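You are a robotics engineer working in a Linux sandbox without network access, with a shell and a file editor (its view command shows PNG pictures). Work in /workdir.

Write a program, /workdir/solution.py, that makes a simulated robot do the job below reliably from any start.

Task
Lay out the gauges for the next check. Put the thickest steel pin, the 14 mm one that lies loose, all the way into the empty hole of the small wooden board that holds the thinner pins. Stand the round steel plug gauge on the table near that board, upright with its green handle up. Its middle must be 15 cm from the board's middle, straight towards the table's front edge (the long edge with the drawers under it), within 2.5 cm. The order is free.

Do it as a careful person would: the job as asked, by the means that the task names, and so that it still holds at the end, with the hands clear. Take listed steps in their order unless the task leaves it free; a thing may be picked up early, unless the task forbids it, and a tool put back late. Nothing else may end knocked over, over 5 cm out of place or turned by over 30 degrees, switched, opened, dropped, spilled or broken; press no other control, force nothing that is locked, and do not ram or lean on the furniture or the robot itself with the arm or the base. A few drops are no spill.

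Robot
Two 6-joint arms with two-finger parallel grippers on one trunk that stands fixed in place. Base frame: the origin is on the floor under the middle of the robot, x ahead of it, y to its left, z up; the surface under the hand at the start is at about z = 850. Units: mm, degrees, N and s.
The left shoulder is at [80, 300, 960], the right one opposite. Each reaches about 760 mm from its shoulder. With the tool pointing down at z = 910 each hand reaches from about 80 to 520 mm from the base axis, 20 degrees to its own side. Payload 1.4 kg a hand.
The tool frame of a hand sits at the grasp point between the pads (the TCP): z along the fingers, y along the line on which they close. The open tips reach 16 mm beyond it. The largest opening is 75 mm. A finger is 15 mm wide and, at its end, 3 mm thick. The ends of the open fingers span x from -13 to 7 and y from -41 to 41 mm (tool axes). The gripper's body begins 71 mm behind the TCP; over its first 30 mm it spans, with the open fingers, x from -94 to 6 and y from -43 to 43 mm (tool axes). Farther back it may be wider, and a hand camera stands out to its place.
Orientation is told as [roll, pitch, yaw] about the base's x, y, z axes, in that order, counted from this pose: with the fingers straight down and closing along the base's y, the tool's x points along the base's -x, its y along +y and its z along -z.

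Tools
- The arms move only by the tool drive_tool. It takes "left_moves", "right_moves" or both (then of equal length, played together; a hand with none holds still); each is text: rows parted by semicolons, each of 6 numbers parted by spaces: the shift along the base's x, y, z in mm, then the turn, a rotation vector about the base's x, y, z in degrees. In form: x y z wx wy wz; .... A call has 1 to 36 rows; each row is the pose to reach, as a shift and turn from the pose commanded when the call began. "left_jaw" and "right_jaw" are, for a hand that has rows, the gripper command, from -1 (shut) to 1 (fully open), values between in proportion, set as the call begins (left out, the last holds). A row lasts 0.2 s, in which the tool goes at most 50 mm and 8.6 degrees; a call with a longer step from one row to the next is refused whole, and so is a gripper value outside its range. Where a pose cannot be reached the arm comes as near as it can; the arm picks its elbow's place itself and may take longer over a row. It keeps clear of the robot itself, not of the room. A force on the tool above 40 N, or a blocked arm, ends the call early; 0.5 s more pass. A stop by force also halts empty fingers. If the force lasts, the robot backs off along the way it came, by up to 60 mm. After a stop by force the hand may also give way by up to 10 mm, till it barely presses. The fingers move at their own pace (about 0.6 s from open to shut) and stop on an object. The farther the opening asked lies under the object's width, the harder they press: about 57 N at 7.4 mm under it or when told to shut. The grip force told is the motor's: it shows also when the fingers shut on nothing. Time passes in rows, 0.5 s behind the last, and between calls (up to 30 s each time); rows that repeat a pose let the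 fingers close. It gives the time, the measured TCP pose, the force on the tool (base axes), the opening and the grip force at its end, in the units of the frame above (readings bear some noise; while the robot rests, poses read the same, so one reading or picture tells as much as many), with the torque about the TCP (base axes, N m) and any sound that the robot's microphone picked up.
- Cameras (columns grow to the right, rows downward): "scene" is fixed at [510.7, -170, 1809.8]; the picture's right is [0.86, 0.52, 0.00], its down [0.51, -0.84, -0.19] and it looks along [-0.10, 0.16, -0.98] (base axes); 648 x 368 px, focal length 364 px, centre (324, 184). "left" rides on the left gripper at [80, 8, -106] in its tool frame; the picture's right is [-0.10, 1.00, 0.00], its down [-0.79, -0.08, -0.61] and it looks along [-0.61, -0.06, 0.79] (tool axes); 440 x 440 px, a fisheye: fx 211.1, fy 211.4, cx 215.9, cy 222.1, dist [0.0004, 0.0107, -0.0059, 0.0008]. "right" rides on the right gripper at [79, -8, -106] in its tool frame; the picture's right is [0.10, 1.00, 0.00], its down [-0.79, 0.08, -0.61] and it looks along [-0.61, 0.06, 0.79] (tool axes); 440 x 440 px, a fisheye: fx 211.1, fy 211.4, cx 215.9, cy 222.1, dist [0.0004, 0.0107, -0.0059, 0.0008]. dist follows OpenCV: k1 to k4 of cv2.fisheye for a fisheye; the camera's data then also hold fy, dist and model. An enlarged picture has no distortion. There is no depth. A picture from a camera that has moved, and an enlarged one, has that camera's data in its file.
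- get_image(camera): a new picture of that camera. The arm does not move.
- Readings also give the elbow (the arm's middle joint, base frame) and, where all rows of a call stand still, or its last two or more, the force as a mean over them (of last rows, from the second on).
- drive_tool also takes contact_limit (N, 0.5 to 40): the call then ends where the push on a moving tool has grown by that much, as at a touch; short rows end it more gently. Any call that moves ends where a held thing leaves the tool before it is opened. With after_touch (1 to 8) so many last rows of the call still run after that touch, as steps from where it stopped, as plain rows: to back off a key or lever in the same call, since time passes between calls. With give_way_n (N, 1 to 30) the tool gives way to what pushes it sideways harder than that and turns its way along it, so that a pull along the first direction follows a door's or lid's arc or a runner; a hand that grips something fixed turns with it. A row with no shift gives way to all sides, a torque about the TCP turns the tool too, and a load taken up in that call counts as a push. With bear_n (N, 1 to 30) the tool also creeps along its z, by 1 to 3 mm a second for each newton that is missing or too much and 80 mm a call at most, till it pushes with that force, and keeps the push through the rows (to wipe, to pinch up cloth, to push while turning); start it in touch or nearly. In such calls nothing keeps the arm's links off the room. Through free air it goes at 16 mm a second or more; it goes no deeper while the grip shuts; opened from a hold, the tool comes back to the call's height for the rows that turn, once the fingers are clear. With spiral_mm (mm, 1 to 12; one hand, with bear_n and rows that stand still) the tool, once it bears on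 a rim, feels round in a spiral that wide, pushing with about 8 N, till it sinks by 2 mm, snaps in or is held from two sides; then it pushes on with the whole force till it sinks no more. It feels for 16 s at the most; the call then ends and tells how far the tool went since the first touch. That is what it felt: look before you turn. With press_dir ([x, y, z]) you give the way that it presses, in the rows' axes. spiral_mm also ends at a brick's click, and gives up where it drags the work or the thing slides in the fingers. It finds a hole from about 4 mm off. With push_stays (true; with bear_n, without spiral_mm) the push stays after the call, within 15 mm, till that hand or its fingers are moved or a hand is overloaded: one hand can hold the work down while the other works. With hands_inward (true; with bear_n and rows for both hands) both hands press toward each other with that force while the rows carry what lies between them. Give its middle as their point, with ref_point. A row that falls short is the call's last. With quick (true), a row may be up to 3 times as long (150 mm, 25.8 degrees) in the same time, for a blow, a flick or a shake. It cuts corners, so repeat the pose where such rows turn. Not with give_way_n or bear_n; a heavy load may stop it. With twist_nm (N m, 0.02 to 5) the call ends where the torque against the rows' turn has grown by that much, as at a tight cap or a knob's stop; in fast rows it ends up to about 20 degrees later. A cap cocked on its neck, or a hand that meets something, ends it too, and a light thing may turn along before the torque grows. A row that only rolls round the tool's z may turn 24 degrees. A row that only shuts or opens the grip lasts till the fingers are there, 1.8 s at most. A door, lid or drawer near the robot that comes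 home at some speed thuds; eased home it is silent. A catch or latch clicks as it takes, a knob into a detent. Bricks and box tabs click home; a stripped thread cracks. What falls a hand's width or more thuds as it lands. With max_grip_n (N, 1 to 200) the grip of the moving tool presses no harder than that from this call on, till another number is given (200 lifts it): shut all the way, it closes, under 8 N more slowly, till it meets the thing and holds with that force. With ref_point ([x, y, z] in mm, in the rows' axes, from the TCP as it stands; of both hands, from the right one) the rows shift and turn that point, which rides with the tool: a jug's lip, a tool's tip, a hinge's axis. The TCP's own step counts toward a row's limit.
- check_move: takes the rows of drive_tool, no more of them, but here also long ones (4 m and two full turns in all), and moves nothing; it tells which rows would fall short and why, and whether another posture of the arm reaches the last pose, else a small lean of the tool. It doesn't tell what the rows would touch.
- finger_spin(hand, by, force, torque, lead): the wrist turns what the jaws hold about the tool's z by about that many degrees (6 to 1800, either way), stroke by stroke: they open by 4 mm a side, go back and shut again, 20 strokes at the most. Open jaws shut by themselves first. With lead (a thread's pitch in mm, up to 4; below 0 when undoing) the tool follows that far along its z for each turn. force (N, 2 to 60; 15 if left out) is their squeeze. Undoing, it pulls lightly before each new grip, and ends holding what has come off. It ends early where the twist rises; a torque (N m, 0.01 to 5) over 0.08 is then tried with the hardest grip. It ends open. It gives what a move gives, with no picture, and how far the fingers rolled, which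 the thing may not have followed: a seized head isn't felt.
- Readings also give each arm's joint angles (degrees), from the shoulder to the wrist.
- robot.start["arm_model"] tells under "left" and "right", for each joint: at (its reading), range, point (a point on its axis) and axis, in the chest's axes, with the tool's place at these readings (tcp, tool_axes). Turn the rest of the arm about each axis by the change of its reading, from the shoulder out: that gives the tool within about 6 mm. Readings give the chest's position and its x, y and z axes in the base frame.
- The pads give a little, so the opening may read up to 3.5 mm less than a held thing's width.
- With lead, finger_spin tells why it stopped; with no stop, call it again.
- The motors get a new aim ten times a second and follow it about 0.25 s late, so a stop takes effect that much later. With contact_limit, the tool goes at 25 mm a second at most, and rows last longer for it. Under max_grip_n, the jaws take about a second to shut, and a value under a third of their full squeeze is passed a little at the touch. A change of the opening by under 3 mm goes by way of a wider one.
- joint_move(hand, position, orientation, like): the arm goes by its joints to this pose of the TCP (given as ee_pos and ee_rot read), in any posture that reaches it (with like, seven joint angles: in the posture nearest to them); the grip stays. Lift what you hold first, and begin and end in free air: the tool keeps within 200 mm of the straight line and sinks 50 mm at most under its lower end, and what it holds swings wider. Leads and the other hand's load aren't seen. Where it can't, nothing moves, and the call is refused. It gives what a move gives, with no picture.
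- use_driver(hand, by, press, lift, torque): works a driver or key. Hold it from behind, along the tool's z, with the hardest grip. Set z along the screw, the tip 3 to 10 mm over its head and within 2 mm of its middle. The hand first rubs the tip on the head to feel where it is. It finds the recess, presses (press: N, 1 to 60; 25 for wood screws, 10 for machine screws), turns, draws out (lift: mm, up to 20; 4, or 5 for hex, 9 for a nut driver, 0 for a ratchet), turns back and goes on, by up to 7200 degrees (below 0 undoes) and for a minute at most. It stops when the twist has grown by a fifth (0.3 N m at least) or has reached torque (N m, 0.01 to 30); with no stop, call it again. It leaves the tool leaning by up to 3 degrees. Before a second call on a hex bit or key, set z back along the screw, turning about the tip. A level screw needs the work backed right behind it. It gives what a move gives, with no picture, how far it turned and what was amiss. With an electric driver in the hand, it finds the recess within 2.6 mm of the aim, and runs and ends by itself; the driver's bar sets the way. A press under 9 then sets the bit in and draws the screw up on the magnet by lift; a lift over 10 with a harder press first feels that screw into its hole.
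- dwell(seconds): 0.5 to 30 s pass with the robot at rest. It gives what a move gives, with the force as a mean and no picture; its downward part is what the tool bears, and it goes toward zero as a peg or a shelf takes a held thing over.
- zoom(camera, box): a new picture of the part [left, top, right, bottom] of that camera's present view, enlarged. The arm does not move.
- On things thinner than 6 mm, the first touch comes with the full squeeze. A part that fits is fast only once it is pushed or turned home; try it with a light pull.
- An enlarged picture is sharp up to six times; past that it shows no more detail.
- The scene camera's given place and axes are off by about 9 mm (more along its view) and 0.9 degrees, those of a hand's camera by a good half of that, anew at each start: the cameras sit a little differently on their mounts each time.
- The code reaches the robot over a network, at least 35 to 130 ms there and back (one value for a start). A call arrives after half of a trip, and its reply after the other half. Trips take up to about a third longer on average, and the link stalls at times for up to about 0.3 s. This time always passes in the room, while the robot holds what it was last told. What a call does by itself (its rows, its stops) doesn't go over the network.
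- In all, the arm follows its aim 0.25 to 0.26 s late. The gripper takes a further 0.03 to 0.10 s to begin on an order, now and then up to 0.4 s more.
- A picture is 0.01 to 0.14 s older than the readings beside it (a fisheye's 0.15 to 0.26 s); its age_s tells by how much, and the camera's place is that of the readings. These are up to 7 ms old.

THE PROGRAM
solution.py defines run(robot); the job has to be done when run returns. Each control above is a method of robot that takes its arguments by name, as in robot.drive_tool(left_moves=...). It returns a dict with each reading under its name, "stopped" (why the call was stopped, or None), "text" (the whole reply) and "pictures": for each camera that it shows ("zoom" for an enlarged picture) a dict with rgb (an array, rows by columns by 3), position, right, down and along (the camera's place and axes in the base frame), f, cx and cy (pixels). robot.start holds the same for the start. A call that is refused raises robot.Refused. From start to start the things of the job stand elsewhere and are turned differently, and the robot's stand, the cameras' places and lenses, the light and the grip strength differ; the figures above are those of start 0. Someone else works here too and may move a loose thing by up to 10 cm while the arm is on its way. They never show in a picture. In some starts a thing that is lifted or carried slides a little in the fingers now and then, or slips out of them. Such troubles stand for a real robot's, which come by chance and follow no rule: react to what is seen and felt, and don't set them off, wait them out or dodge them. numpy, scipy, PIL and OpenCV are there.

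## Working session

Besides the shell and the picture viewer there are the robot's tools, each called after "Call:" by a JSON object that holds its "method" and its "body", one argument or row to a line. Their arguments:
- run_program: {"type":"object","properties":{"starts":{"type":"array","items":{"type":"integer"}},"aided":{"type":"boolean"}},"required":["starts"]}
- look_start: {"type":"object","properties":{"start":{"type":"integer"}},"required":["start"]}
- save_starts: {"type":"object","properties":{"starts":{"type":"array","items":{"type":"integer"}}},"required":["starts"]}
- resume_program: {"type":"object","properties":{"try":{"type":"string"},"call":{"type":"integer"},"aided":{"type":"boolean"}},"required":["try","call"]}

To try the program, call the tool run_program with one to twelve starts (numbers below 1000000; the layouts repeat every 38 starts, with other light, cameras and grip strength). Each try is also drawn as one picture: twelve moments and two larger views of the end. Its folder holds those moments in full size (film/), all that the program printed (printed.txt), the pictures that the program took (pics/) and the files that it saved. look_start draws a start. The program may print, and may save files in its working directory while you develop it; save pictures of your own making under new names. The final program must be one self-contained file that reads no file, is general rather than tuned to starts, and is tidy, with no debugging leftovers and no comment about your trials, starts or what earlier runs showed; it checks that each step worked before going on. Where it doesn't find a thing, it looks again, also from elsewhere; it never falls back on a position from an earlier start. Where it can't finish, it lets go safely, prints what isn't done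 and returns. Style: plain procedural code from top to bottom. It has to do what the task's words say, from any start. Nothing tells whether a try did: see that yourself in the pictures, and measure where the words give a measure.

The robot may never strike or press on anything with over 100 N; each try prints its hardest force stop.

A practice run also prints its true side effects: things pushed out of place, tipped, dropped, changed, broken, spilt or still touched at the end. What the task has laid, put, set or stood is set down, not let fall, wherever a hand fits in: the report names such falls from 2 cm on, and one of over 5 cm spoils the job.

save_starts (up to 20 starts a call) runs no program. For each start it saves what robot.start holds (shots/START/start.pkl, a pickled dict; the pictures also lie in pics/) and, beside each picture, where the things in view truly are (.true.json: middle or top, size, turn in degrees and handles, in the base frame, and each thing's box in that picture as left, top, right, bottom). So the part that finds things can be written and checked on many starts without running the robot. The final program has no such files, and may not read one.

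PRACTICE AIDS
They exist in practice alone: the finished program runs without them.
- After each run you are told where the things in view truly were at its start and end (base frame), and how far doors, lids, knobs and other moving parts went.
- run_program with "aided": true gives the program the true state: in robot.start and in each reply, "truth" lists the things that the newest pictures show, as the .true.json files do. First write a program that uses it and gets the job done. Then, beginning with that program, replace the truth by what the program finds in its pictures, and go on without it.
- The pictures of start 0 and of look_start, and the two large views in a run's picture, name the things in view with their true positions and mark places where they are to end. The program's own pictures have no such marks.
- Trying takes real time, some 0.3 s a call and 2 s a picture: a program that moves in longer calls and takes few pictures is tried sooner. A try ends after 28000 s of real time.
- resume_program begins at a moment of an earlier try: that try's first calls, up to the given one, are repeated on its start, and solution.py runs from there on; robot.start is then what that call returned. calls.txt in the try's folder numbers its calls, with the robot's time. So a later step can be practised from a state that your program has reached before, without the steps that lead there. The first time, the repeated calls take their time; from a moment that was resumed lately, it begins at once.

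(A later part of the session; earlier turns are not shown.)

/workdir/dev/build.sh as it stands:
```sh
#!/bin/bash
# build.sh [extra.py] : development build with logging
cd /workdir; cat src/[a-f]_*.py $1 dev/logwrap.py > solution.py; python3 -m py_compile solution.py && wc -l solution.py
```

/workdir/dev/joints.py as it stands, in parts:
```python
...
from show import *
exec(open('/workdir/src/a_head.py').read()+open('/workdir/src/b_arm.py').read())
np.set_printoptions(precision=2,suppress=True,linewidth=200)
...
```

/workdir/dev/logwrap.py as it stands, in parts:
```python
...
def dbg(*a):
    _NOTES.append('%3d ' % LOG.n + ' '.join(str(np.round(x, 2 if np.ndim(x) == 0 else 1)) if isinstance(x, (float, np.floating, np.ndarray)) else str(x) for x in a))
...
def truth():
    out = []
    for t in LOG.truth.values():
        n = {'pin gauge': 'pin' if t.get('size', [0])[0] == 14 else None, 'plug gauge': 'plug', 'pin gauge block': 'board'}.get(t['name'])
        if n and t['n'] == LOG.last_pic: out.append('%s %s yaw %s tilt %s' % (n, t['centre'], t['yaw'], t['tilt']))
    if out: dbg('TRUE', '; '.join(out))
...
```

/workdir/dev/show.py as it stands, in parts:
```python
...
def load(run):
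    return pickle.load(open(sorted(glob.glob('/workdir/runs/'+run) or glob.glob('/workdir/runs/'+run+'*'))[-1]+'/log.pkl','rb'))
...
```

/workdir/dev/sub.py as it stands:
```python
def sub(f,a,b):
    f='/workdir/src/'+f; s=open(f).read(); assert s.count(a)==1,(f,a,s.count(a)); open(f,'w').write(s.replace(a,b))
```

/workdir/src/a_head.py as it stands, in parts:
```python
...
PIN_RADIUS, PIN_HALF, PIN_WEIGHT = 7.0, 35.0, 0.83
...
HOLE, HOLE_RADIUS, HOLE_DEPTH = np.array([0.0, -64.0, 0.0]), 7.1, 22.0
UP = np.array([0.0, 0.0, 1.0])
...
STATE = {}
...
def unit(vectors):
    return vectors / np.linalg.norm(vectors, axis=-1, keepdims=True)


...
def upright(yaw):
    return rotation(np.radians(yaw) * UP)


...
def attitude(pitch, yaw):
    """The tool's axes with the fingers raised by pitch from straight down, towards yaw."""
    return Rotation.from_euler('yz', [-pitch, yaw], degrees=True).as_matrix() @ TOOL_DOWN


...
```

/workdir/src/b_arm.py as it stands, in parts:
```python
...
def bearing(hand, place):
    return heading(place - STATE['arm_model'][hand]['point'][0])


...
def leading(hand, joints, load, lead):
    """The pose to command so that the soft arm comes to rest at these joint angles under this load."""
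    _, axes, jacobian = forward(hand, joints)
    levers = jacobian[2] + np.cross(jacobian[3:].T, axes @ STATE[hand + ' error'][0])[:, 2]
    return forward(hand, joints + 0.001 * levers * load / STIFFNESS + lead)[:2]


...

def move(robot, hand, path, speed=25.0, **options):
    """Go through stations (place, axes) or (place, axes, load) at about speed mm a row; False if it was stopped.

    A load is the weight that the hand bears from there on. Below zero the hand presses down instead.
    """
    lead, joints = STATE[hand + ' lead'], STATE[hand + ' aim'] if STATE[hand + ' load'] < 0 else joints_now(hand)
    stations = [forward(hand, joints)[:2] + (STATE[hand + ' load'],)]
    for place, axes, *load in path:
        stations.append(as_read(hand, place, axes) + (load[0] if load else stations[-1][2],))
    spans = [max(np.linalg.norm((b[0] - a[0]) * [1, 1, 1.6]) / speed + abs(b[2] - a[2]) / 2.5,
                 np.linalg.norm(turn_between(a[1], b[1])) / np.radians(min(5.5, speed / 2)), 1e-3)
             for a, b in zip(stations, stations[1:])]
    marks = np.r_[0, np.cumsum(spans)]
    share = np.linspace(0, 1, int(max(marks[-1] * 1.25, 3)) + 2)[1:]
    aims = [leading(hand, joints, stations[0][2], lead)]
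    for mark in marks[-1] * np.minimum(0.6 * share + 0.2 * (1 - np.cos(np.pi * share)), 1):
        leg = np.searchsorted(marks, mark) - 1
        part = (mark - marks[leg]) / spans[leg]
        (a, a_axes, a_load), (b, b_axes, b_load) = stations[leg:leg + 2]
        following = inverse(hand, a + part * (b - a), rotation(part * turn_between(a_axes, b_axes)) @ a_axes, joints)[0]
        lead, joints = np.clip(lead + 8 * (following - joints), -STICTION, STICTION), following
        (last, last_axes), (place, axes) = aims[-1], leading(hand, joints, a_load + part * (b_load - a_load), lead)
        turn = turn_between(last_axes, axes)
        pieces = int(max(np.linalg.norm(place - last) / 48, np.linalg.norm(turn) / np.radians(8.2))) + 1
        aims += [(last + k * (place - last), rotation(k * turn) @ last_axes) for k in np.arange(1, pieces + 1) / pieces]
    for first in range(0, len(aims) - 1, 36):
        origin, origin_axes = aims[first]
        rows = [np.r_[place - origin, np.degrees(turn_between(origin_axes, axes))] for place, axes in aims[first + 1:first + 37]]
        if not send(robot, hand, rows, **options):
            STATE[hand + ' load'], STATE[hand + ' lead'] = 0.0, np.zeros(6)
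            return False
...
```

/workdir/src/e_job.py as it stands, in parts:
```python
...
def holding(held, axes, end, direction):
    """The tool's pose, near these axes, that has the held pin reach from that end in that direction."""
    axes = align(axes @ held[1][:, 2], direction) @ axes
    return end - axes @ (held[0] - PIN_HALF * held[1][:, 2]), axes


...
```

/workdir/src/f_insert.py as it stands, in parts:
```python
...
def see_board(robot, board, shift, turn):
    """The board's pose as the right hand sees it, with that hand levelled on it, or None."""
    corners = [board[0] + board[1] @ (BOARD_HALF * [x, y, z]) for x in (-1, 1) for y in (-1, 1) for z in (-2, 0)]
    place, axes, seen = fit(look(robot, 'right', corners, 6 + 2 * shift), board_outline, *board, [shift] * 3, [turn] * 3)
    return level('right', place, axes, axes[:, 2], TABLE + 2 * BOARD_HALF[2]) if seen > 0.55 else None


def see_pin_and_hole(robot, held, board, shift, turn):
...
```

```bash
cd /workdir; python3 - <<'E'
import sys; sys.path.insert(0,'dev')
from sub import sub
sub('b_arm.py',"def move(robot, hand, path, speed=25.0, **options):","def move(robot, hand, path, speed=25.0, wiggle=0.0, **options):")
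sub('b_arm.py',"""    for mark in marks[-1] * np.minimum(0.6 * share + 0.2 * (1 - np.cos(np.pi * share)), 1):
""","""    for row, mark in enumerate(marks[-1] * np.minimum(0.6 * share + 0.2 * (1 - np.cos(np.pi * share)), 1)):
""")
sub('b_arm.py',"""        (last, last_axes), (place, axes) = aims[-1], leading(hand, joints, a_load + part * (b_load - a_load), lead)
""","""        sway = np.eye(6)[4] * np.radians(wiggle) * (1, 1, -1, -1)[row % 4] * (row < len(share) - 2)
        (last, last_axes), (place, axes) = aims[-1], leading(hand, joints, a_load + part * (b_load - a_load), lead + sway)
""")
E
cat > dev/x1.py <<'E'

def experiment(robot):
    import pickle
    n, st, kw = pickle.load(open('/workdir/runs/013_start1/cp_hole.pkl', 'rb')); STATE.clear(); STATE.update(st)
    held, board = kw['held'], kw['board']
    hole = board[0] + board[1] @ HOLE
    ahead, left = upright(bearing('right', hole)).T[:2]; axes = attitude(62, bearing('right', hole))
    lean = lambda a: unit(UP - np.tan(np.radians(a)) * ahead)
    def see():
        nonlocal held, board, hole
        held, board = see_pin_and_hole(robot, held, board, 1, 1); truth()
        hole = board[0] + board[1] @ HOLE
    for off in (0, 2, -2):
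        move(robot, 'right', [holding(held, axes, hole + 12 * UP, lean(0)) + (PIN_WEIGHT,)], 8)
        board = see_board(robot, board, 3, 1); see()
        h = hole + off * left; H = held; dbg('TRIAL', off)
        at = lambda a, z, l: holding(H, axes, h + a * ahead + z * UP, lean(l))
        move(robot, 'right', [at(5, 8, 13), at(5, 0, 12), at(5, 0, 12) + (-0.7,)], 5); see()
        move(robot, 'right', [at(-4, -1, 6)], 0.6, wiggle=1.5); see()
        move(robot, 'right', [at(-1, -6, 0)], 2, wiggle=0.7); see()
        move(robot, 'right', [at(0, -22, 0)], 3, wiggle=0.7); see()
        move(robot, 'right', [at(0, -20, 0) + (PIN_WEIGHT,), at(0, 12, 0)], 8)
E
dev/build.sh dev/x1.py
```

```text
865 solution.py
```

Call:
{"method": "resume_program", "body": {
  "try": "013_start1",
  "call": 83,
  "aided": true
}}

```text
start 1: the program ran to its end; ended at 205 s after 54 calls; force stops 0; side effects: pin is still touched; picture: runs/015_start1/film.png
truly, at the start (base frame, mm): pin gauge middle [435.0, 100.0, 857.0], turned -90.0 degrees; 14 mm hole top [630.0, -84.0, 858.0], turned -90.0 degrees; plug gauge middle [457.0, -200.0, 912.0], turned 173.0 degrees; loading table top [690.0, 221.0, 850.0], turned -90.0 degrees; tool holder middle [380.0, -555.0, 937.0], turned -90.0 degrees; right table drawer middle [482.0, -110.0, 726.0], slid to 0.0 (shut 0.0, open 320.0); tool holder rack middle [485.0, -555.0, 881.0], turned 0.0 degrees; tool holder middle [520.0, -555.0, 945.0], turned -90.0 degrees; left table drawer middle [482.0, 540.0, 726.0], slid to 0.0 (shut 0.0, open 320.0); tool holder middle [590.0, -555.0, 949.0], turned -90.0 degrees; pin gauge middle [630.0, -52.0, 893.0], turned -90.0 degrees; pin gauge middle [630.0, 44.0, 893.0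], turned -90.0 degrees; pin gauge middle [630.0, -20.0, 893.0], turned -90.0 degrees; pin gauge block middle [630.0, -20.0, 865.0], turned -90.0 degrees; pin gauge middle [630.0, 12.0, 893.0], turned -90.0 degrees; bronze sleeve middle [830.0, -310.0, 877.0], turned -90.0 degrees
truly, at the end (base frame, mm): pin gauge middle [624.0, -91.0, 929.0], turned -162.0 degrees; 14 mm hole top [621.0, -92.0, 858.0], turned -93.0 degrees; plug gauge middle [479.0, -23.0, 912.0], turned 168.0 degrees; loading table top [690.0, 221.0, 850.0], turned -90.0 degrees; pin gauge middle [623.0, -61.0, 893.0], turned -93.0 degrees; pin gauge middle [624.0, -29.0, 893.0], turned -93.0 degrees; pin gauge block middle [624.0, -29.0, 865.0], turned -93.0 degrees; pin gauge middle [626.0, 3.0, 893.0], turned -93.0 degrees; pin gauge middle [628.0, 35.0, 893.0], turned -93.0 degrees; right table drawer middle [482.0, -110.0, 726.0], slid to 0.0 (shut 0.0, open 320.0); bronze sleeve middle [830.0, -310.0, 877.0], turned -90.0 degrees; bronze sleeve middle [825.0, -400.0, 877.0], turned -70.0 degrees; left table drawer middle [482.0, 540.0, 726.0], slid to 0.0 (shut 0.0, open 320.0)
truly, parts that move: right table drawer slides from 0 (shut) to 320 (open) mm: 0 at the start, 0 to 0 on the way, 0 at the end; left table drawer slides from 0 (shut) to 320 (open) mm: 0 at the start, 0 to 0 on the way, 0 at the end
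```

```bash
cd /workdir; r=$(ls runs | tail -1); grep -E "TRIAL|tip-hole|TRUE|STOP|REACH|Error|SOUND" runs/$r/notes.txt | sed -E 's/; plug [^;]*//; s/held .* hole/hole/' | cut -c1-130
```

```text
  5 tip-hole [ 3.3 -0.9 12.3] lean [-0.9  0.5 -0. ] hole [634.6 -88.7 879.6]
  5 TRUE pin [633.0, -83.0, 927.0] yaw -162.0 tilt 178; board [630.0, -20.0, 865.0] yaw -90.0 tilt 0
  5 TRIAL 0
  8 tip-hole [3.8 0.5 0.3] lean [-11.2  -0.1  -1.1] hole [635.1 -90.2 878.6]
  8 TRUE pin [627.0, -84.0, 915.0] yaw -162.0 tilt 168; board [630.0, -20.0, 865.0] yaw -90.0 tilt 0
 11 tip-hole [-4.7  0.5 -2.6] lean [-5.4 -0.3 -0.3] hole [635.  -90.3 878.7]
 11 TRUE pin [623.0, -87.0, 912.0] yaw -162.0 tilt 174; board [628.0, -21.0, 865.0] yaw -91.0 tilt 0
 14 tip-hole [ -6.    1.2 -15. ] lean [ 2.4 -0.4 -0. ] hole [634.3 -91.2 878.4]
 14 TRUE pin [625.0, -86.0, 899.0] yaw -162.0 tilt 179; board [627.0, -22.0, 865.0] yaw -92.0 tilt 0
 17 tip-hole [ -2.9   0.7 -21.7] lean [ 1.5 -0.4 -0. ] hole [633.3 -91.3 878.6]
 17 TRUE pin [627.0, -85.0, 893.0] yaw -162.0 tilt 179; board [628.0, -22.0, 865.0] yaw -91.0 tilt 0
 23 tip-hole [ 8.8 -0.2 19.4] lean [-1.2  0.2 -0. ] hole [627.3 -92.8 879.9]
 23 TRUE pin [631.0, -84.0, 934.0] yaw -162.0 tilt 178; board [625.0, -23.0, 865.0] yaw -93.0 tilt 0
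 23 TRIAL 2
 26 tip-hole [ 4.5 -0.3  8.4] lean [-11.8   0.1  -1.2] hole [627.1 -91.9 878.4]
 26 TRUE pin [621.0, -88.0, 923.0] yaw -162.0 tilt 167; board [625.0, -23.0, 865.0] yaw -93.0 tilt 0
 29 tip-hole [-6.9  2.1  0.7] lean [-5.7 -0.1 -0.3] hole [627.3 -92.7 879.3]
 29 TRUE pin [613.0, -88.0, 916.0] yaw -162.0 tilt 173; board [625.0, -24.0, 865.0] yaw -93.0 tilt 0
 32 tip-hole [-5.3  0.3  0.4] lean [ 0.3  0.4 -0. ] hole [626.7 -91.6 878.8]
 32 TRUE pin [618.0, -88.0, 915.0] yaw -162.0 tilt 179; board [625.0, -24.0, 865.0] yaw -93.0 tilt 0
 35 tip-hole [2.7 1.2 0.5] lean [-1.8  0.4 -0. ] hole [627.  -92.2 878.2]
 35 TRUE pin [624.0, -85.0, 915.0] yaw -162.0 tilt 177; board [625.0, -24.0, 865.0] yaw -93.0 tilt 0
 41 tip-hole [ 0.6  0.4 16.3] lean [-0.6  0.3 -0. ] hole [627.8 -94.4 879.7]
 41 TRUE pin [623.0, -86.0, 931.0] yaw -162.0 tilt 179; board [625.0, -24.0, 865.0] yaw -93.0 tilt 0
 41 TRIAL -2
 44 tip-hole [ 0.6 -2.   1. ] lean [-11.1  -0.4  -1.1] hole [628.1 -94.4 878.7]
 44 TRUE pin [618.0, -91.0, 915.0] yaw -162.0 tilt 168; board [625.0, -24.0, 865.0] yaw -93.0 tilt 0
 47 tip-hole [-8.  -0.5 -1.6] lean [-5.2 -0.2 -0.2] hole [628.4 -95.5 878.3]
 47 TRUE pin [614.0, -94.0, 912.0] yaw -162.0 tilt 174; board [622.0, -29.0, 865.0] yaw -94.0 tilt 0
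 50 tip-hole [-9.1  1.3 -8.1] lean [ 1.7  0.1 -0. ] hole [628.4 -96.9 877.6]
 50 TRUE pin [617.0, -93.0, 905.0] yaw -162.0 tilt 179; board [622.0, -30.0, 865.0] yaw -95.0 tilt 0
 53 tip-hole [ -9.    1.  -20.8] lean [ 1.8  0.3 -0. ] hole [628.5 -97.9 877.9]
 53 TRUE pin [617.0, -93.0, 893.0] yaw -162.0 tilt 179; board [622.0, -30.0, 865.0] yaw -95.0 tilt 0
```

```bash
cd /workdir; wc -l src/* dev/*.py dev/*.sh; cat src/a_head.py src/b_arm.py
```

```text
    72 src/a_head.py
   153 src/b_arm.py
   151 src/c_fit.py
   130 src/d_survey.py
   218 src/e_job.py
    62 src/f_insert.py
   142 dev/arm.py
     6 dev/const.py
    37 dev/e1.py
    29 dev/e2.py
    17 dev/e3.py
    78 dev/e4.py
    21 dev/e5.py
    82 dev/e6.py
   146 dev/fit.py
    14 dev/fits.py
    28 dev/geo.py
    16 dev/joints.py
    45 dev/kin.py
    41 dev/lib0.py
    57 dev/logwrap.py
    39 dev/look.py
    40 dev/off.py
     4 dev/sh.py
     9 dev/sheet.py
    19 dev/show.py
    19 dev/stiff.py
    26 dev/stiff2.py
     2 dev/sub.py
    23 dev/t1.py
    10 dev/t2.py
    10 dev/t3.py
    16 dev/t4.py
    23 dev/t5.py
    18 dev/t6.py
    25 dev/t7.py
    65 dev/top.py
    22 dev/x1.py
     3 dev/build.sh
  1918 total
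"""Lay out the gauges: the plug gauge goes in front of the board, the loose 14 mm pin into the board's empty hole.

Things are found by fitting their outlines to the pictures. The right hand carries the plug gauge. The left hand
picks the pin up and passes it to the right hand, which can reach the hole with the pin upright.
Lengths are in mm and forces in N. A pose is a place and a matrix whose columns are the axes.
"""
import cv2
import numpy as np
from scipy.spatial.transform import Rotation

TABLE = 850.0
PLUG_DISTANCE = 150.0
PIN_RADIUS, PIN_HALF, PIN_WEIGHT = 7.0, 35.0, 0.83
DISC_RADIUS, DISC_HEIGHT, HANDLE_RADIUS, PLUG_HEIGHT, PLUG_WEIGHT = 37.0, 23.0, 10.7, 125.0, 9.5
BOARD_HALF, BOARD_ROUNDING = np.array([25.0, 85.0, 15.0]), 1.5
HOLE, HOLE_RADIUS, HOLE_DEPTH = np.array([0.0, -64.0, 0.0]), 7.1, 22.0

UP = np.array([0.0, 0.0, 1.0])
TOOL_DOWN = np.diag([-1.0, 1.0, -1.0])
JOINTS = [0, 1, 3, 4, 5, 6]
STIFFNESS = np.array([80.0, 80.0, 80.0, 10.0, 10.0, 10.0])  # N m per radian
STICTION = np.radians([0.18, 0.5, 0.5, 0.35, 0.18, 0.18])
WRIST = 180.0  # from the TCP back to the wrist
FAINT = 1.5  # grey levels per pixel at which an edge begins to count
GRID = np.stack(np.meshgrid(np.arange(220, 860, 2.0), np.arange(-460, 520, 2.0), indexing='ij'), -1)

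STATE = {}


# Geometry

def unit(vectors):
    return vectors / np.linalg.norm(vectors, axis=-1, keepdims=True)


def distance(a, b):
    """The distance between two places, seen from above."""
    return np.linalg.norm(a[..., :2] - b[..., :2], axis=-1)


def rotation(vector):
    return cv2.Rodrigues(np.asarray(vector, float))[0]


def turn_between(start, end):
    return Rotation.from_matrix(end @ start.T).as_rotvec()


def align(start, end):
    """The least rotation that takes one direction to another."""
    axis = np.cross(start, end)
    sine = np.linalg.norm(axis)
    return rotation(axis * np.arctan2(sine, start @ end) / max(sine, 1e-9))


def upright(yaw):
    return rotation(np.radians(yaw) * UP)


def lying(yaw):
    """The axes of a pin on the table: z along it, y up."""
    return upright(yaw)[:, [1, 2, 0]]


def attitude(pitch, yaw):
    """The tool's axes with the fingers raised by pitch from straight down, towards yaw."""
    return Rotation.from_euler('yz', [-pitch, yaw], degrees=True).as_matrix() @ TOOL_DOWN


def heading(direction):
    return np.degrees(np.arctan2(direction[1], direction[0]))


# The arms

def read_pose(hand):
    axes = Rotation.from_euler('xyz', STATE[hand + '_ee_rot'], degrees=True).as_matrix() @ TOOL_DOWN
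    return np.array(STATE[hand + '_ee_pos'], float), axes


def tool_pose(hand):
    """The tool's pose: the reading, corrected by what the hand's camera has shown."""
    (place, axes), (shift, turn) = read_pose(hand), STATE[hand + ' error']
    return place + axes @ shift, axes @ turn


def as_read(hand, place, axes):
    shift, turn = STATE[hand + ' error']
    return place - axes @ turn.T @ shift, axes @ turn.T


def level(hand, place, axes, up, height):
    """Correct the hand's pose so that a thing it sees stands level at its known height; gives the thing's pose."""
    (now, now_axes), (read, read_axes) = tool_pose(hand), read_pose(hand)
    wrist, turn = now - WRIST * now_axes[:, 2], align(up, UP)
    now, place = wrist + turn @ (now - wrist), wrist + turn @ (place - wrist)
    lift = (height - place[2]) * UP
    STATE[hand + ' error'] = read_axes.T @ (now + lift - read), read_axes.T @ turn @ now_axes
    dbg('level', hand, STATE[hand + ' error'][0], np.degrees(turn_between(np.eye(3), STATE[hand + ' error'][1])))
    return place + lift, turn @ axes


def bearing(hand, place):
    return heading(place - STATE['arm_model'][hand]['point'][0])


def forward(hand, joints):
    """The tool's pose and the Jacobian at these joint angles."""
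    model = STATE['arm_model'][hand]
    axes, shift = np.array(STATE['chest axes'], float).T, np.array(STATE['chest position'], float)
    lines = []
    for angle, index in zip(joints, JOINTS):
        axis, point = unit(np.array(model['axis'][index])), np.array(model['point'][index])
        lines.append((axes @ axis, axes @ point + shift))
        turn = rotation(axis * (angle - np.radians(model['at'][index])))
        shift = shift + axes @ (point - turn @ point)
        axes = axes @ turn
    place = axes @ np.array(model['tcp']) + shift
    directions, points = np.array(lines).transpose(1, 0, 2)
    return place, axes @ np.array(model['tool_axes']).T, np.vstack([np.cross(directions, place - points).T, directions.T])


def inverse(hand, place, axes, joints):
    """The joint angles nearest to a pose, and by how much they miss it."""
    low, high = np.radians(np.array(STATE['arm_model'][hand]['range'])[JOINTS]).T
    low[2] = max(low[2], np.radians(16))  # the elbow stays bent
    weight = np.array([1, 1, 1, 200, 200, 200.0])
    for _ in range(40):
        now, now_axes, jacobian = forward(hand, joints)
        miss = weight * np.r_[place - now, turn_between(now_axes, axes)]
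        if np.linalg.norm(miss) < 0.02:
            break
        scaled = weight[:, None] * jacobian
        step = np.linalg.solve(scaled.T @ scaled + 25 * np.eye(6), scaled.T @ miss)
        joints = np.clip(joints + step * min(1, 0.4 / np.abs(step).max()), low, high)
    return joints, np.linalg.norm(miss)


def joints_now(hand):
    return inverse(hand, *read_pose(hand), np.radians(np.array(STATE[hand + '_joint angles'])[JOINTS]))[0]


def reachable(hand, *poses):
    joints = np.radians(STATE['arm_model'][hand]['at'])[JOINTS]
    joints[0] = np.radians(bearing(hand, poses[0][0]))
    for pose in poses:
        joints, miss = inverse(hand, *as_read(hand, *pose), joints)
        if miss > 1:
            return False
    return True


def leading(hand, joints, load, lead):
    """The pose to command so that the soft arm comes to rest at these joint angles under this load."""
    _, axes, jacobian = forward(hand, joints)
    levers = jacobian[2] + np.cross(jacobian[3:].T, axes @ STATE[hand + ' error'][0])[:, 2]
    return forward(hand, joints + 0.001 * levers * load / STIFFNESS + lead)[:2]


def send(robot, hand, rows, **options):
    options[hand + '_moves'] = '; '.join(' '.join('%.2f' % value for value in row) for row in rows)
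    STATE.update(robot.drive_tool(**options))
    return not STATE['stopped']


def move(robot, hand, path, speed=25.0, wiggle=0.0, **options):
    """Go through stations (place, axes) or (place, axes, load) at about speed mm a row; False if it was stopped.

    A load is the weight that the hand bears from there on. Below zero the hand presses down instead.
    """
    lead, joints = STATE[hand + ' lead'], STATE[hand + ' aim'] if STATE[hand + ' load'] < 0 else joints_now(hand)
    stations = [forward(hand, joints)[:2] + (STATE[hand + ' load'],)]
    for place, axes, *load in path:
        stations.append(as_read(hand, place, axes) + (load[0] if load else stations[-1][2],))
    spans = [max(np.linalg.norm((b[0] - a[0]) * [1, 1, 1.6]) / speed + abs(b[2] - a[2]) / 2.5,
                 np.linalg.norm(turn_between(a[1], b[1])) / np.radians(min(5.5, speed / 2)), 1e-3)
             for a, b in zip(stations, stations[1:])]
    marks = np.r_[0, np.cumsum(spans)]
    share = np.linspace(0, 1, int(max(marks[-1] * 1.25, 3)) + 2)[1:]
    aims = [leading(hand, joints, stations[0][2], lead)]
    for row, mark in enumerate(marks[-1] * np.minimum(0.6 * share + 0.2 * (1 - np.cos(np.pi * share)), 1)):
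        leg = np.searchsorted(marks, mark) - 1
        part = (mark - marks[leg]) / spans[leg]
        (a, a_axes, a_load), (b, b_axes, b_load) = stations[leg:leg + 2]
        following = inverse(hand, a + part * (b - a), rotation(part * turn_between(a_axes, b_axes)) @ a_axes, joints)[0]
        lead, joints = np.clip(lead + 8 * (following - joints), -STICTION, STICTION), following
        sway = np.eye(6)[4] * np.radians(wiggle) * (1, 1, -1, -1)[row % 4] * (row < len(share) - 2)
        (last, last_axes), (place, axes) = aims[-1], leading(hand, joints, a_load + part * (b_load - a_load), lead + sway)
        turn = turn_between(last_axes, axes)
        pieces = int(max(np.linalg.norm(place - last) / 48, np.linalg.norm(turn) / np.radians(8.2))) + 1
        aims += [(last + k * (place - last), rotation(k * turn) @ last_axes) for k in np.arange(1, pieces + 1) / pieces]
    for first in range(0, len(aims) - 1, 36):
        origin, origin_axes = aims[first]
        rows = [np.r_[place - origin, np.degrees(turn_between(origin_axes, axes))] for place, axes in aims[first + 1:first + 37]]
        if not send(robot, hand, rows, **options):
            STATE[hand + ' load'], STATE[hand + ' lead'] = 0.0, np.zeros(6)
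            return False
    STATE[hand + ' load'], STATE[hand + ' aim'] = stations[-1][2], joints
    STATE[hand + ' lead'] = lead if stations[-1][2] < 0 else np.clip(lead + joints - joints_now(hand), -STICTION, STICTION)
    dbg('move', hand, path[-1][0], 'miss', path[-1][0] - tool_pose(hand)[0], np.degrees(turn_between(tool_pose(hand)[1], path[-1][1])))
    return True


def jaws(hand, opening):
    return {hand + '_jaw': min(opening / 37.5 - 1, 1.0)}


def set_jaws(robot, hand, opening):
    send(robot, hand, np.zeros((1, 6)), **jaws(hand, opening))
    dbg('jaws', hand, STATE[hand + '_finger_gap'])


def holds(hand, width):
    return abs(STATE[hand + '_finger_gap'] - (width - 1)) < 3


def park(robot, hand, place=(300, 370, 1090), pitch=35, yaw=15):
    """Lift the hand over everything on the table and take it to its own side."""
    side = 1 if hand == 'left' else -1
    now, axes = tool_pose(hand)
    goal = np.array(place) * [1.0, side, 1]
    if np.linalg.norm(goal - now) > 60:
        above = now + max(1050 - now[2], 0) * UP - 30 * upright(bearing(hand, now))[:, 0]
        move(robot, hand, [(above, axes, 0.0), (goal, attitude(pitch, side * yaw))])
```

```bash
cd /workdir; cat src/c_fit.py src/d_survey.py
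```

```text
# Outlines, in a thing's own frame and as seen from an eye in that frame

def stroke(points, inner, eye, rounding=0.0):
    """An edge as rows of a point and the outward normal of the plane in which the eye sees it."""
    normals = unit(np.cross(np.gradient(points, axis=0), points - eye))
    normals *= np.sign(np.sum(normals * (points - inner), 1))[:, None]
    return np.c_[points + rounding * normals, normals]


def line(start, end, count):
    return np.linspace(start, end, 2 * count + 1)[1::2]


def ring(radius, height, first, last, count):
    angles = line(first, last, count)
    return np.c_[radius * np.cos(angles), radius * np.sin(angles), np.full(count, height)]


def cylinder(eye, radius, low, high, rounding, sides, ends):
    """The outline of a cylinder round z; sides and ends give the number of points on each part."""
    facing, half = np.arctan2(eye[1], eye[0]), np.arccos(min(radius / np.hypot(eye[0], eye[1]), 1))
    strokes = []
    for angle in (facing - half, facing + half) if half > 0.3 else ():
        foot = radius * np.array([np.cos(angle), np.sin(angle), 0])
        strokes.append(stroke(line(foot + (low + 2) * UP, foot + (high - 2) * UP, sides), (low + high) / 2 * UP, eye))
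    for height, seen, count in ((low + rounding, eye[2] < low, ends[0]), (high - rounding, eye[2] > high, ends[1])):
        if count and (seen or half > 0.3):
            arc = (facing + half, facing + 2 * np.pi - half) if seen else (facing - half, facing + half)
            strokes.append(stroke(ring(radius - rounding, height, *arc, count), (low + high) / 2 * UP, eye, rounding))
    return np.vstack(strokes)


def pin_outline(eye):
    return cylinder(eye, PIN_RADIUS, -PIN_HALF, PIN_HALF, 0.9, 24, (14, 14))


def plug_outline(eye):
    rim = stroke(ring(DISC_RADIUS - 0.5, DISC_HEIGHT, 0, 2 * np.pi, 50), DISC_HEIGHT * UP, eye)
    return np.vstack([rim, cylinder(eye, DISC_RADIUS, 0, DISC_HEIGHT, 1.0, 6, (20, 0)),
                      cylinder(eye, HANDLE_RADIUS, DISC_HEIGHT, PLUG_HEIGHT, 0.0, 24, (0, 14))])


def board_outline(eye):
    core, middle = BOARD_HALF - BOARD_ROUNDING, -BOARD_HALF[2] * UP
    strokes = [stroke(ring(HOLE_RADIUS, 0, 0, 2 * np.pi, 30) + HOLE, HOLE, eye)]
    for along in range(3):
        for signs in ((-1, -1), (-1, 1), (1, -1), (1, 1)):
            start, end = core * np.insert(signs, along, -1), core * np.insert(signs, along, 1)
            faces = np.delete((eye - middle - start) * np.sign(start) > BOARD_ROUNDING, along)
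            if faces.sum() == 1:
                strokes.append(stroke(middle + line(start, end, int(core[along] / 3) + 4), middle, eye, BOARD_ROUNDING))
    return np.vstack(strokes)


def finger_outline(eye, gap):
    strokes = []
    for side in (-1, 1):
        corners = np.array([[-21.8, 0, -4], [-5, 0, 16], [5, 2, 16], [6, 6.5, -14]]) * [1, side, 1] + [0, side * gap / 2, 0]
        strokes += [stroke(line(a, b, count), corners.mean(0), eye) for a, b, count in zip(corners, corners[1:], (16, 6, 16))]
    return np.vstack(strokes)


# Fitting an outline to a picture

def project(camera, points):
    offset = np.asarray(points, float) - camera['position']
    depth = np.maximum(offset @ camera['along'], 1e-3)
    return np.stack([camera['cx'] - 0.5 + camera['f'] * (offset @ camera['right']) / depth,
                     camera['cy'] - 0.5 + camera['f'] * (offset @ camera['down']) / depth], -1)


def slopes(picture, background=None):
    colour = cv2.cvtColor(picture['rgb'], cv2.COLOR_RGB2Lab).astype(np.float32)
    if background:
        colour -= cv2.cvtColor(background['rgb'], cv2.COLOR_RGB2Lab)
    down, right = np.gradient(cv2.GaussianBlur(colour * np.float32([1, 1.5, 1.5]), (0, 0), 1.1), axis=(0, 1))
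    return right, down


def edge_field(right, down):
    """Edge directions as doubled angles, of length 1 on clear edges and near 0 on faint ones."""
    strength = (right ** 2 + down ** 2).sum(2)
    doubled = np.dstack([(right ** 2 - down ** 2).sum(2), (2 * right * down).sum(2)])
    return doubled / (strength + FAINT ** 2)[..., None]


def search(picture, field, outline, place, axes, spread, random):
    """The pose near the guess whose outline lies best on the picture's edges, from coarse to fine."""
    edges = outline((picture['position'] - place) @ axes)
    scale = picture['f'] / ((place - picture['position']) @ picture['along'])
    lever = np.c_[edges[:, 3:], np.cross(edges[:, :3], edges[:, 3:])] * spread * scale
    grip = lever.T @ lever / len(lever)
    poses = random.normal(size=(5000, 6))
    for blur in np.geomspace(np.clip(np.sqrt(grip.trace()) / 5, 2, 9), 1.2, 6):
        sharp = np.pad(cv2.GaussianBlur(field, (0, 0), blur) - cv2.GaussianBlur(field, (0, 0), 3 * blur), ((1, 1), (1, 1), (0, 0)))
        turns = (axes @ Rotation.from_rotvec(poses[:, 3:] * spread[3:]).as_matrix()).transpose(0, 2, 1)
        pixels = project(picture, edges[:, :3] @ turns + (place + (poses[:, :3] * spread[:3]) @ axes.T)[:, None])
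        columns, rows = np.clip(np.rint(pixels) + 1, 0, np.array(sharp.shape[1::-1]) - 1).astype(int).transpose(2, 0, 1)
        normals = edges[:, 3:] @ turns
        doubled = (normals @ picture['right'] + 1j * (normals @ picture['down'])) ** 2
        score = np.mean(sharp[rows, columns, 0] * doubled.real + sharp[rows, columns, 1] * doubled.imag, 1)
        best = poses[np.argsort(-score * np.exp(-np.sum(poses ** 2, 1) / 150))[:60]]
        step = np.linalg.cholesky(np.linalg.inv(grip / blur ** 2 + 4 * np.eye(6)))
        poses = np.vstack([best, np.repeat(best, 30, 0) + random.normal(size=(1800, 6)) @ step.T * 0.7])
    return best[0] * spread


def refine(picture, right, down, outline, place, axes, spread, pose):
    """Least squares on the edges found across the outline; also the share of the outline that was seen."""
    for reach in (6, 5, 4, 3, 3, 3):
        now, now_axes = place + axes @ pose[:3], axes @ rotation(pose[3:])
        edges = outline((picture['position'] - now) @ now_axes)
        arms, normals = edges[:, :3] @ now_axes.T, edges[:, 3:] @ now_axes.T
        across = np.c_[normals @ picture['right'], normals @ picture['down']]
        size = np.linalg.norm(across, axis=1) * ((now + arms - picture['position']) @ picture['along']) / picture['f']
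        across, steps = unit(across), np.arange(-reach - 1, reach + 1.1, 0.5)
        profile = 0
        for slide in (-2, 0, 2):
            spots = (project(picture, now + arms) + slide * across[:, ::-1] * [1, -1])[:, None] + steps[:, None] * across[:, None]
            dx, dy = (cv2.remap(slope, spots.astype(np.float32), None, cv2.INTER_CUBIC) for slope in (right, down))
            profile = profile + (dx * across[:, 0, None, None] + dy * across[:, 1, None, None]) / 3
        profile = np.linalg.norm(profile, axis=2)
        before, middle, after = profile[:, :-2], profile[:, 1:-1], profile[:, 2:]
        peaks = (middle > before) & (middle >= after) & (middle > np.maximum(0.4 * middle.max(1, keepdims=True), 0.7 * FAINT))
        pick = np.arange(len(peaks)), np.argmax(peaks * np.arange(1, peaks.shape[1] + 1), 1)
        bend = np.minimum(before[pick] - 2 * middle[pick] + after[pick], -1e-6)
        offset = steps[pick[1] + 1] + 0.25 * np.clip((before[pick] - after[pick]) / bend, -1, 1)
        clear = peaks[pick] * middle[pick] ** 2 / (middle[pick] ** 2 + FAINT ** 2)
        lever = np.c_[normals @ axes, np.cross(arms, normals) @ axes] / size[:, None]
        change = np.zeros(6)
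        for _ in range(4):
            agree = clear / (1 + ((offset - lever @ change) / (reach / 4)) ** 2)
            change = np.linalg.solve(lever.T @ (lever * agree[:, None]) / 4 + np.diag(spread ** -2), lever.T @ (agree * offset) / 4 - pose / spread ** 2)
        pose = pose + change
    seen = np.mean(clear * (np.abs(offset - lever @ change) < 1.5))
    return place + axes @ pose[:3], axes @ rotation(pose[3:]), seen


def fit(picture, outline, place, axes, shift, turn, background=None):
    """Fit a thing whose guessed pose is uncertain by shift (mm) and turn (degrees) along its own axes.

    Gives its place, its axes and the share of its outline that the picture shows.
    """
    spread, random = np.r_[shift, np.radians(turn)], np.random.default_rng(0)
    right, down = slopes(picture, background)
    poses = [np.zeros(6)] + [search(picture, edge_field(right, down), outline, place, axes, spread, random) for _ in range(3)]
    best = max((refine(picture, right, down, outline, place, axes, spread, pose) for pose in poses), key=lambda result: result[2])
    note_fit(picture, outline, place, axes, best)
    return best


# Finding the things

def look(robot, camera, points, margin):
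    """An enlarged picture of these points and a margin round them."""
    lens, view = STATE['lenses'][camera], {}
    if camera != 'scene':
        STATE.update(robot.dwell(seconds=0.5))
        place, axes = tool_pose(camera)
        view = {key: axes @ value + (place if key == 'position' else 0) for key, value in STATE[camera + ' mount'].items()}
    offsets = np.array(points) - {**lens, **view}['position']
    x, y, z = (offsets @ {**lens, **view}[key] for key in ('right', 'down', 'along'))
    stretch = 1 / z if camera == 'scene' else np.arctan2(np.hypot(x, y), z) / np.hypot(x, y)
    pixels = lens['f'] * np.c_[x, y] * stretch[:, None] + [lens['cx'], lens['cy']]
    pad, size = margin * lens['f'] / np.linalg.norm(offsets.mean(0)), np.array(lens['rgb'].shape[1::-1])
    box = np.r_[np.clip(pixels.min(0) - pad, 0, size - 20), np.clip(pixels.max(0) + pad, 20, size)]
    return {**robot.zoom(camera=camera, box=[int(value) for value in box])['pictures']['zoom'], **view}


def calibrate(robot, hand):
    """Find where the hand's camera sits from the fingertips that it sees."""
    (place, axes), lens = tool_pose(hand), STATE['lenses'][hand]
    STATE[hand + ' mount'] = {key: (lens[key] - (place if key == 'position' else 0)) @ axes for key in ('position', 'right', 'down', 'along')}
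    picture = look(robot, hand, [place + axes @ [5, y, z] for y in (-45, 45) for z in (16, -20)], 14)
    place, axes = tool_pose(hand)
    fingers, _, seen = fit(picture, lambda eye: finger_outline(eye, STATE[hand + '_finger_gap']), place, axes, [6] * 3, [0.01] * 3)
    if seen > 0.6:
        STATE[hand + ' mount']['position'] -= (fingers - place) @ axes


def top_view(picture, height):
    """The picture laid out on the level grid at that height over the table."""
    pixels = project(picture, np.dstack([GRID, np.full(GRID.shape[:2], TABLE + height)]))
    return cv2.remap(picture['rgb'], pixels.astype(np.float32), None, cv2.INTER_CUBIC, borderMode=cv2.BORDER_REPLICATE)


def patches(picture, height, hues, saturation):
    """Patches of one colour as (middle, long side, short side, heading of the long side)."""
    view = cv2.GaussianBlur(top_view(picture, height), (0, 0), 1).astype(np.float32) + 8
    hue, strength, _ = cv2.split(cv2.cvtColor(view / np.median(view[80:240], (0, 1)), cv2.COLOR_RGB2HSV))
    mask = np.uint8((hue > hues[0]) & (hue < hues[1]) & (strength > saturation))
    mask = cv2.morphologyEx(cv2.morphologyEx(mask, cv2.MORPH_CLOSE, np.ones((5, 5))), cv2.MORPH_OPEN, np.ones((3, 3)))
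    found = []
    for contour in cv2.findContours(mask, cv2.RETR_EXTERNAL, cv2.CHAIN_APPROX_NONE)[0]:
        middle, sides, angle = cv2.minAreaRect(np.float32(GRID[contour[:, 0, 1], contour[:, 0, 0]]))
        found.append((np.array(middle), max(sides), min(sides), angle + 90 * (sides[1] > sides[0])))
    return found


def board_guesses(picture):
    wood = sorted(patches(picture, 20, (5, 45), 0.25), key=lambda patch: abs(patch[1] - 175) + abs(patch[2] - 55))
    return [(np.r_[middle, TABLE + 2 * BOARD_HALF[2]], upright(angle % 180 - 90)) for middle, _, _, angle in wood[:3]]


def plug_guesses(picture, board):
    green = [patch for patch in patches(picture, 90, (90, 175), 0.2) if patch[1] < 130]
    green.sort(key=lambda patch: abs(patch[2] - 22) + distance(patch[0], board) / 30)
    return [(np.r_[middle, TABLE], np.eye(3)) for middle, *_ in green[:4]]


def pin_guesses(picture, things):
    """Short straight bars on the free table top, the clearest first."""
    field = edge_field(*slopes({'rgb': top_view(picture, PIN_RADIUS)})[::-1])
    x, y = np.mgrid[-64:65:2, -64:65:2]
    yaws, scores = np.arange(0, 180, 10), []
    for yaw in np.radians(yaws):
        along, across = np.abs(x * np.cos(yaw) + y * np.sin(yaw)), np.abs(y * np.cos(yaw) - x * np.sin(yaw))
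        bar, ends, beside = (along < 33) & (across < 9), (abs(along - 52) < 10) & (across < 9), (along < 33) & (abs(across - 19) < 5)
        kernel = bar / bar.sum() - ends / ends.sum() - 0.5 * beside / beside.sum()
        scores.append(cv2.filter2D(np.maximum(field @ [-np.cos(2 * yaw), -np.sin(2 * yaw)], 0), -1, kernel))
    spots = np.dstack([GRID, np.full(GRID.shape[:2], TABLE + PIN_RADIUS)])
    free = (clearance(spots, things) > 3) & ((things['edge'] - spots) @ things['out'] > 5)
    score, best, guesses = np.max(scores, 0) * free, np.argmax(scores, 0), []
    for _ in range(6):
        spot = np.unravel_index(np.argmax(score), score.shape)
        guesses.append((spots[spot], lying(yaws[best[spot]])))
        score[distance(spots, spots[spot]) < 30] = -1
    return guesses


def front_edge(picture, board):
    """The first long straight edge between the board and the robot: a point on it and the way out over it."""
    contrast = np.linalg.norm(slopes({'rgb': top_view(picture, 0)})[1], axis=2)
    rows, columns = np.flatnonzero(GRID[:, 0, 0] < board[0] - 120), np.flatnonzero(np.abs(GRID[0, :, 1] - board[1]) < 260)
    yaws = np.arange(-15, 15.1, 0.25)
    slants = np.tan(np.radians(yaws))[:, None, None] * (columns - columns.mean())
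    lines = np.median(contrast[np.maximum(np.rint(rows[:, None] - slants), 0).astype(int), columns], 2)
    last = np.flatnonzero(lines.max(0) > 0.4 * lines.max())[-1]
    yaw = yaws[np.argmax(lines[:, max(last - 4, 0):last + 1].max(1))]
    return np.array([GRID[last, 0, 0], board[1], TABLE]), -upright(yaw)[:, 0]


def confirm(robot, camera, guesses, outline, size, shift, turn, enough):
    """The fitted pose of the first guess that an enlarged picture bears out, or None."""
    for place, axes in guesses:
        *pose, seen = fit(look(robot, camera, [place], size), outline, place, axes, shift, turn)
        if seen > enough:
            return pose
    return None


def survey(robot, camera, with_pin):
    """The places of the things and of the table's front edge as one camera sees them, or None."""
    height, tilt = (3, 0.5) if camera == 'scene' else (15, 4)
    if camera == 'scene':
        picture = robot.get_image(camera=camera)['pictures'][camera]
    else:
        picture = look(robot, camera, [(x, y, TABLE) for x in (330, 750) for y in (-280, 280)], 0)
    truth()
    board = confirm(robot, camera, board_guesses(picture), board_outline, 120, [6, 6, height], [tilt, tilt, 3], 0.6)
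    plug = board and confirm(robot, camera, plug_guesses(picture, board[0]), plug_outline, 100, [12, 12, height], [tilt, tilt, 0.01], 0.55)
    if not plug:
        return None
    things = {'board': board, 'plug': plug[0]}
    things['edge'], things['out'] = front_edge(picture, board[0])
    if with_pin:
        things['pin'] = confirm(robot, camera, pin_guesses(picture, things), pin_outline, 60, [5, height, 8], [tilt, 6, 0.01], 0.68)
    return None if with_pin and not things['pin'] else things


def find_things(robot, with_pin):
    """Look from above with the hands out of the way, then with the hands elsewhere, then through the hands' cameras."""
    for camera, resting in (('scene', ()), ('scene', ((220, 480, 1160), 35, 45)), ('left', ()), ('right', ())):
        for hand in ('left', 'right'):
            park(robot, hand, *(((330, 130, 1110), 15, -25) if hand == camera else resting))
        things = survey(robot, camera, with_pin)
        if things:
            return things
    return None
```

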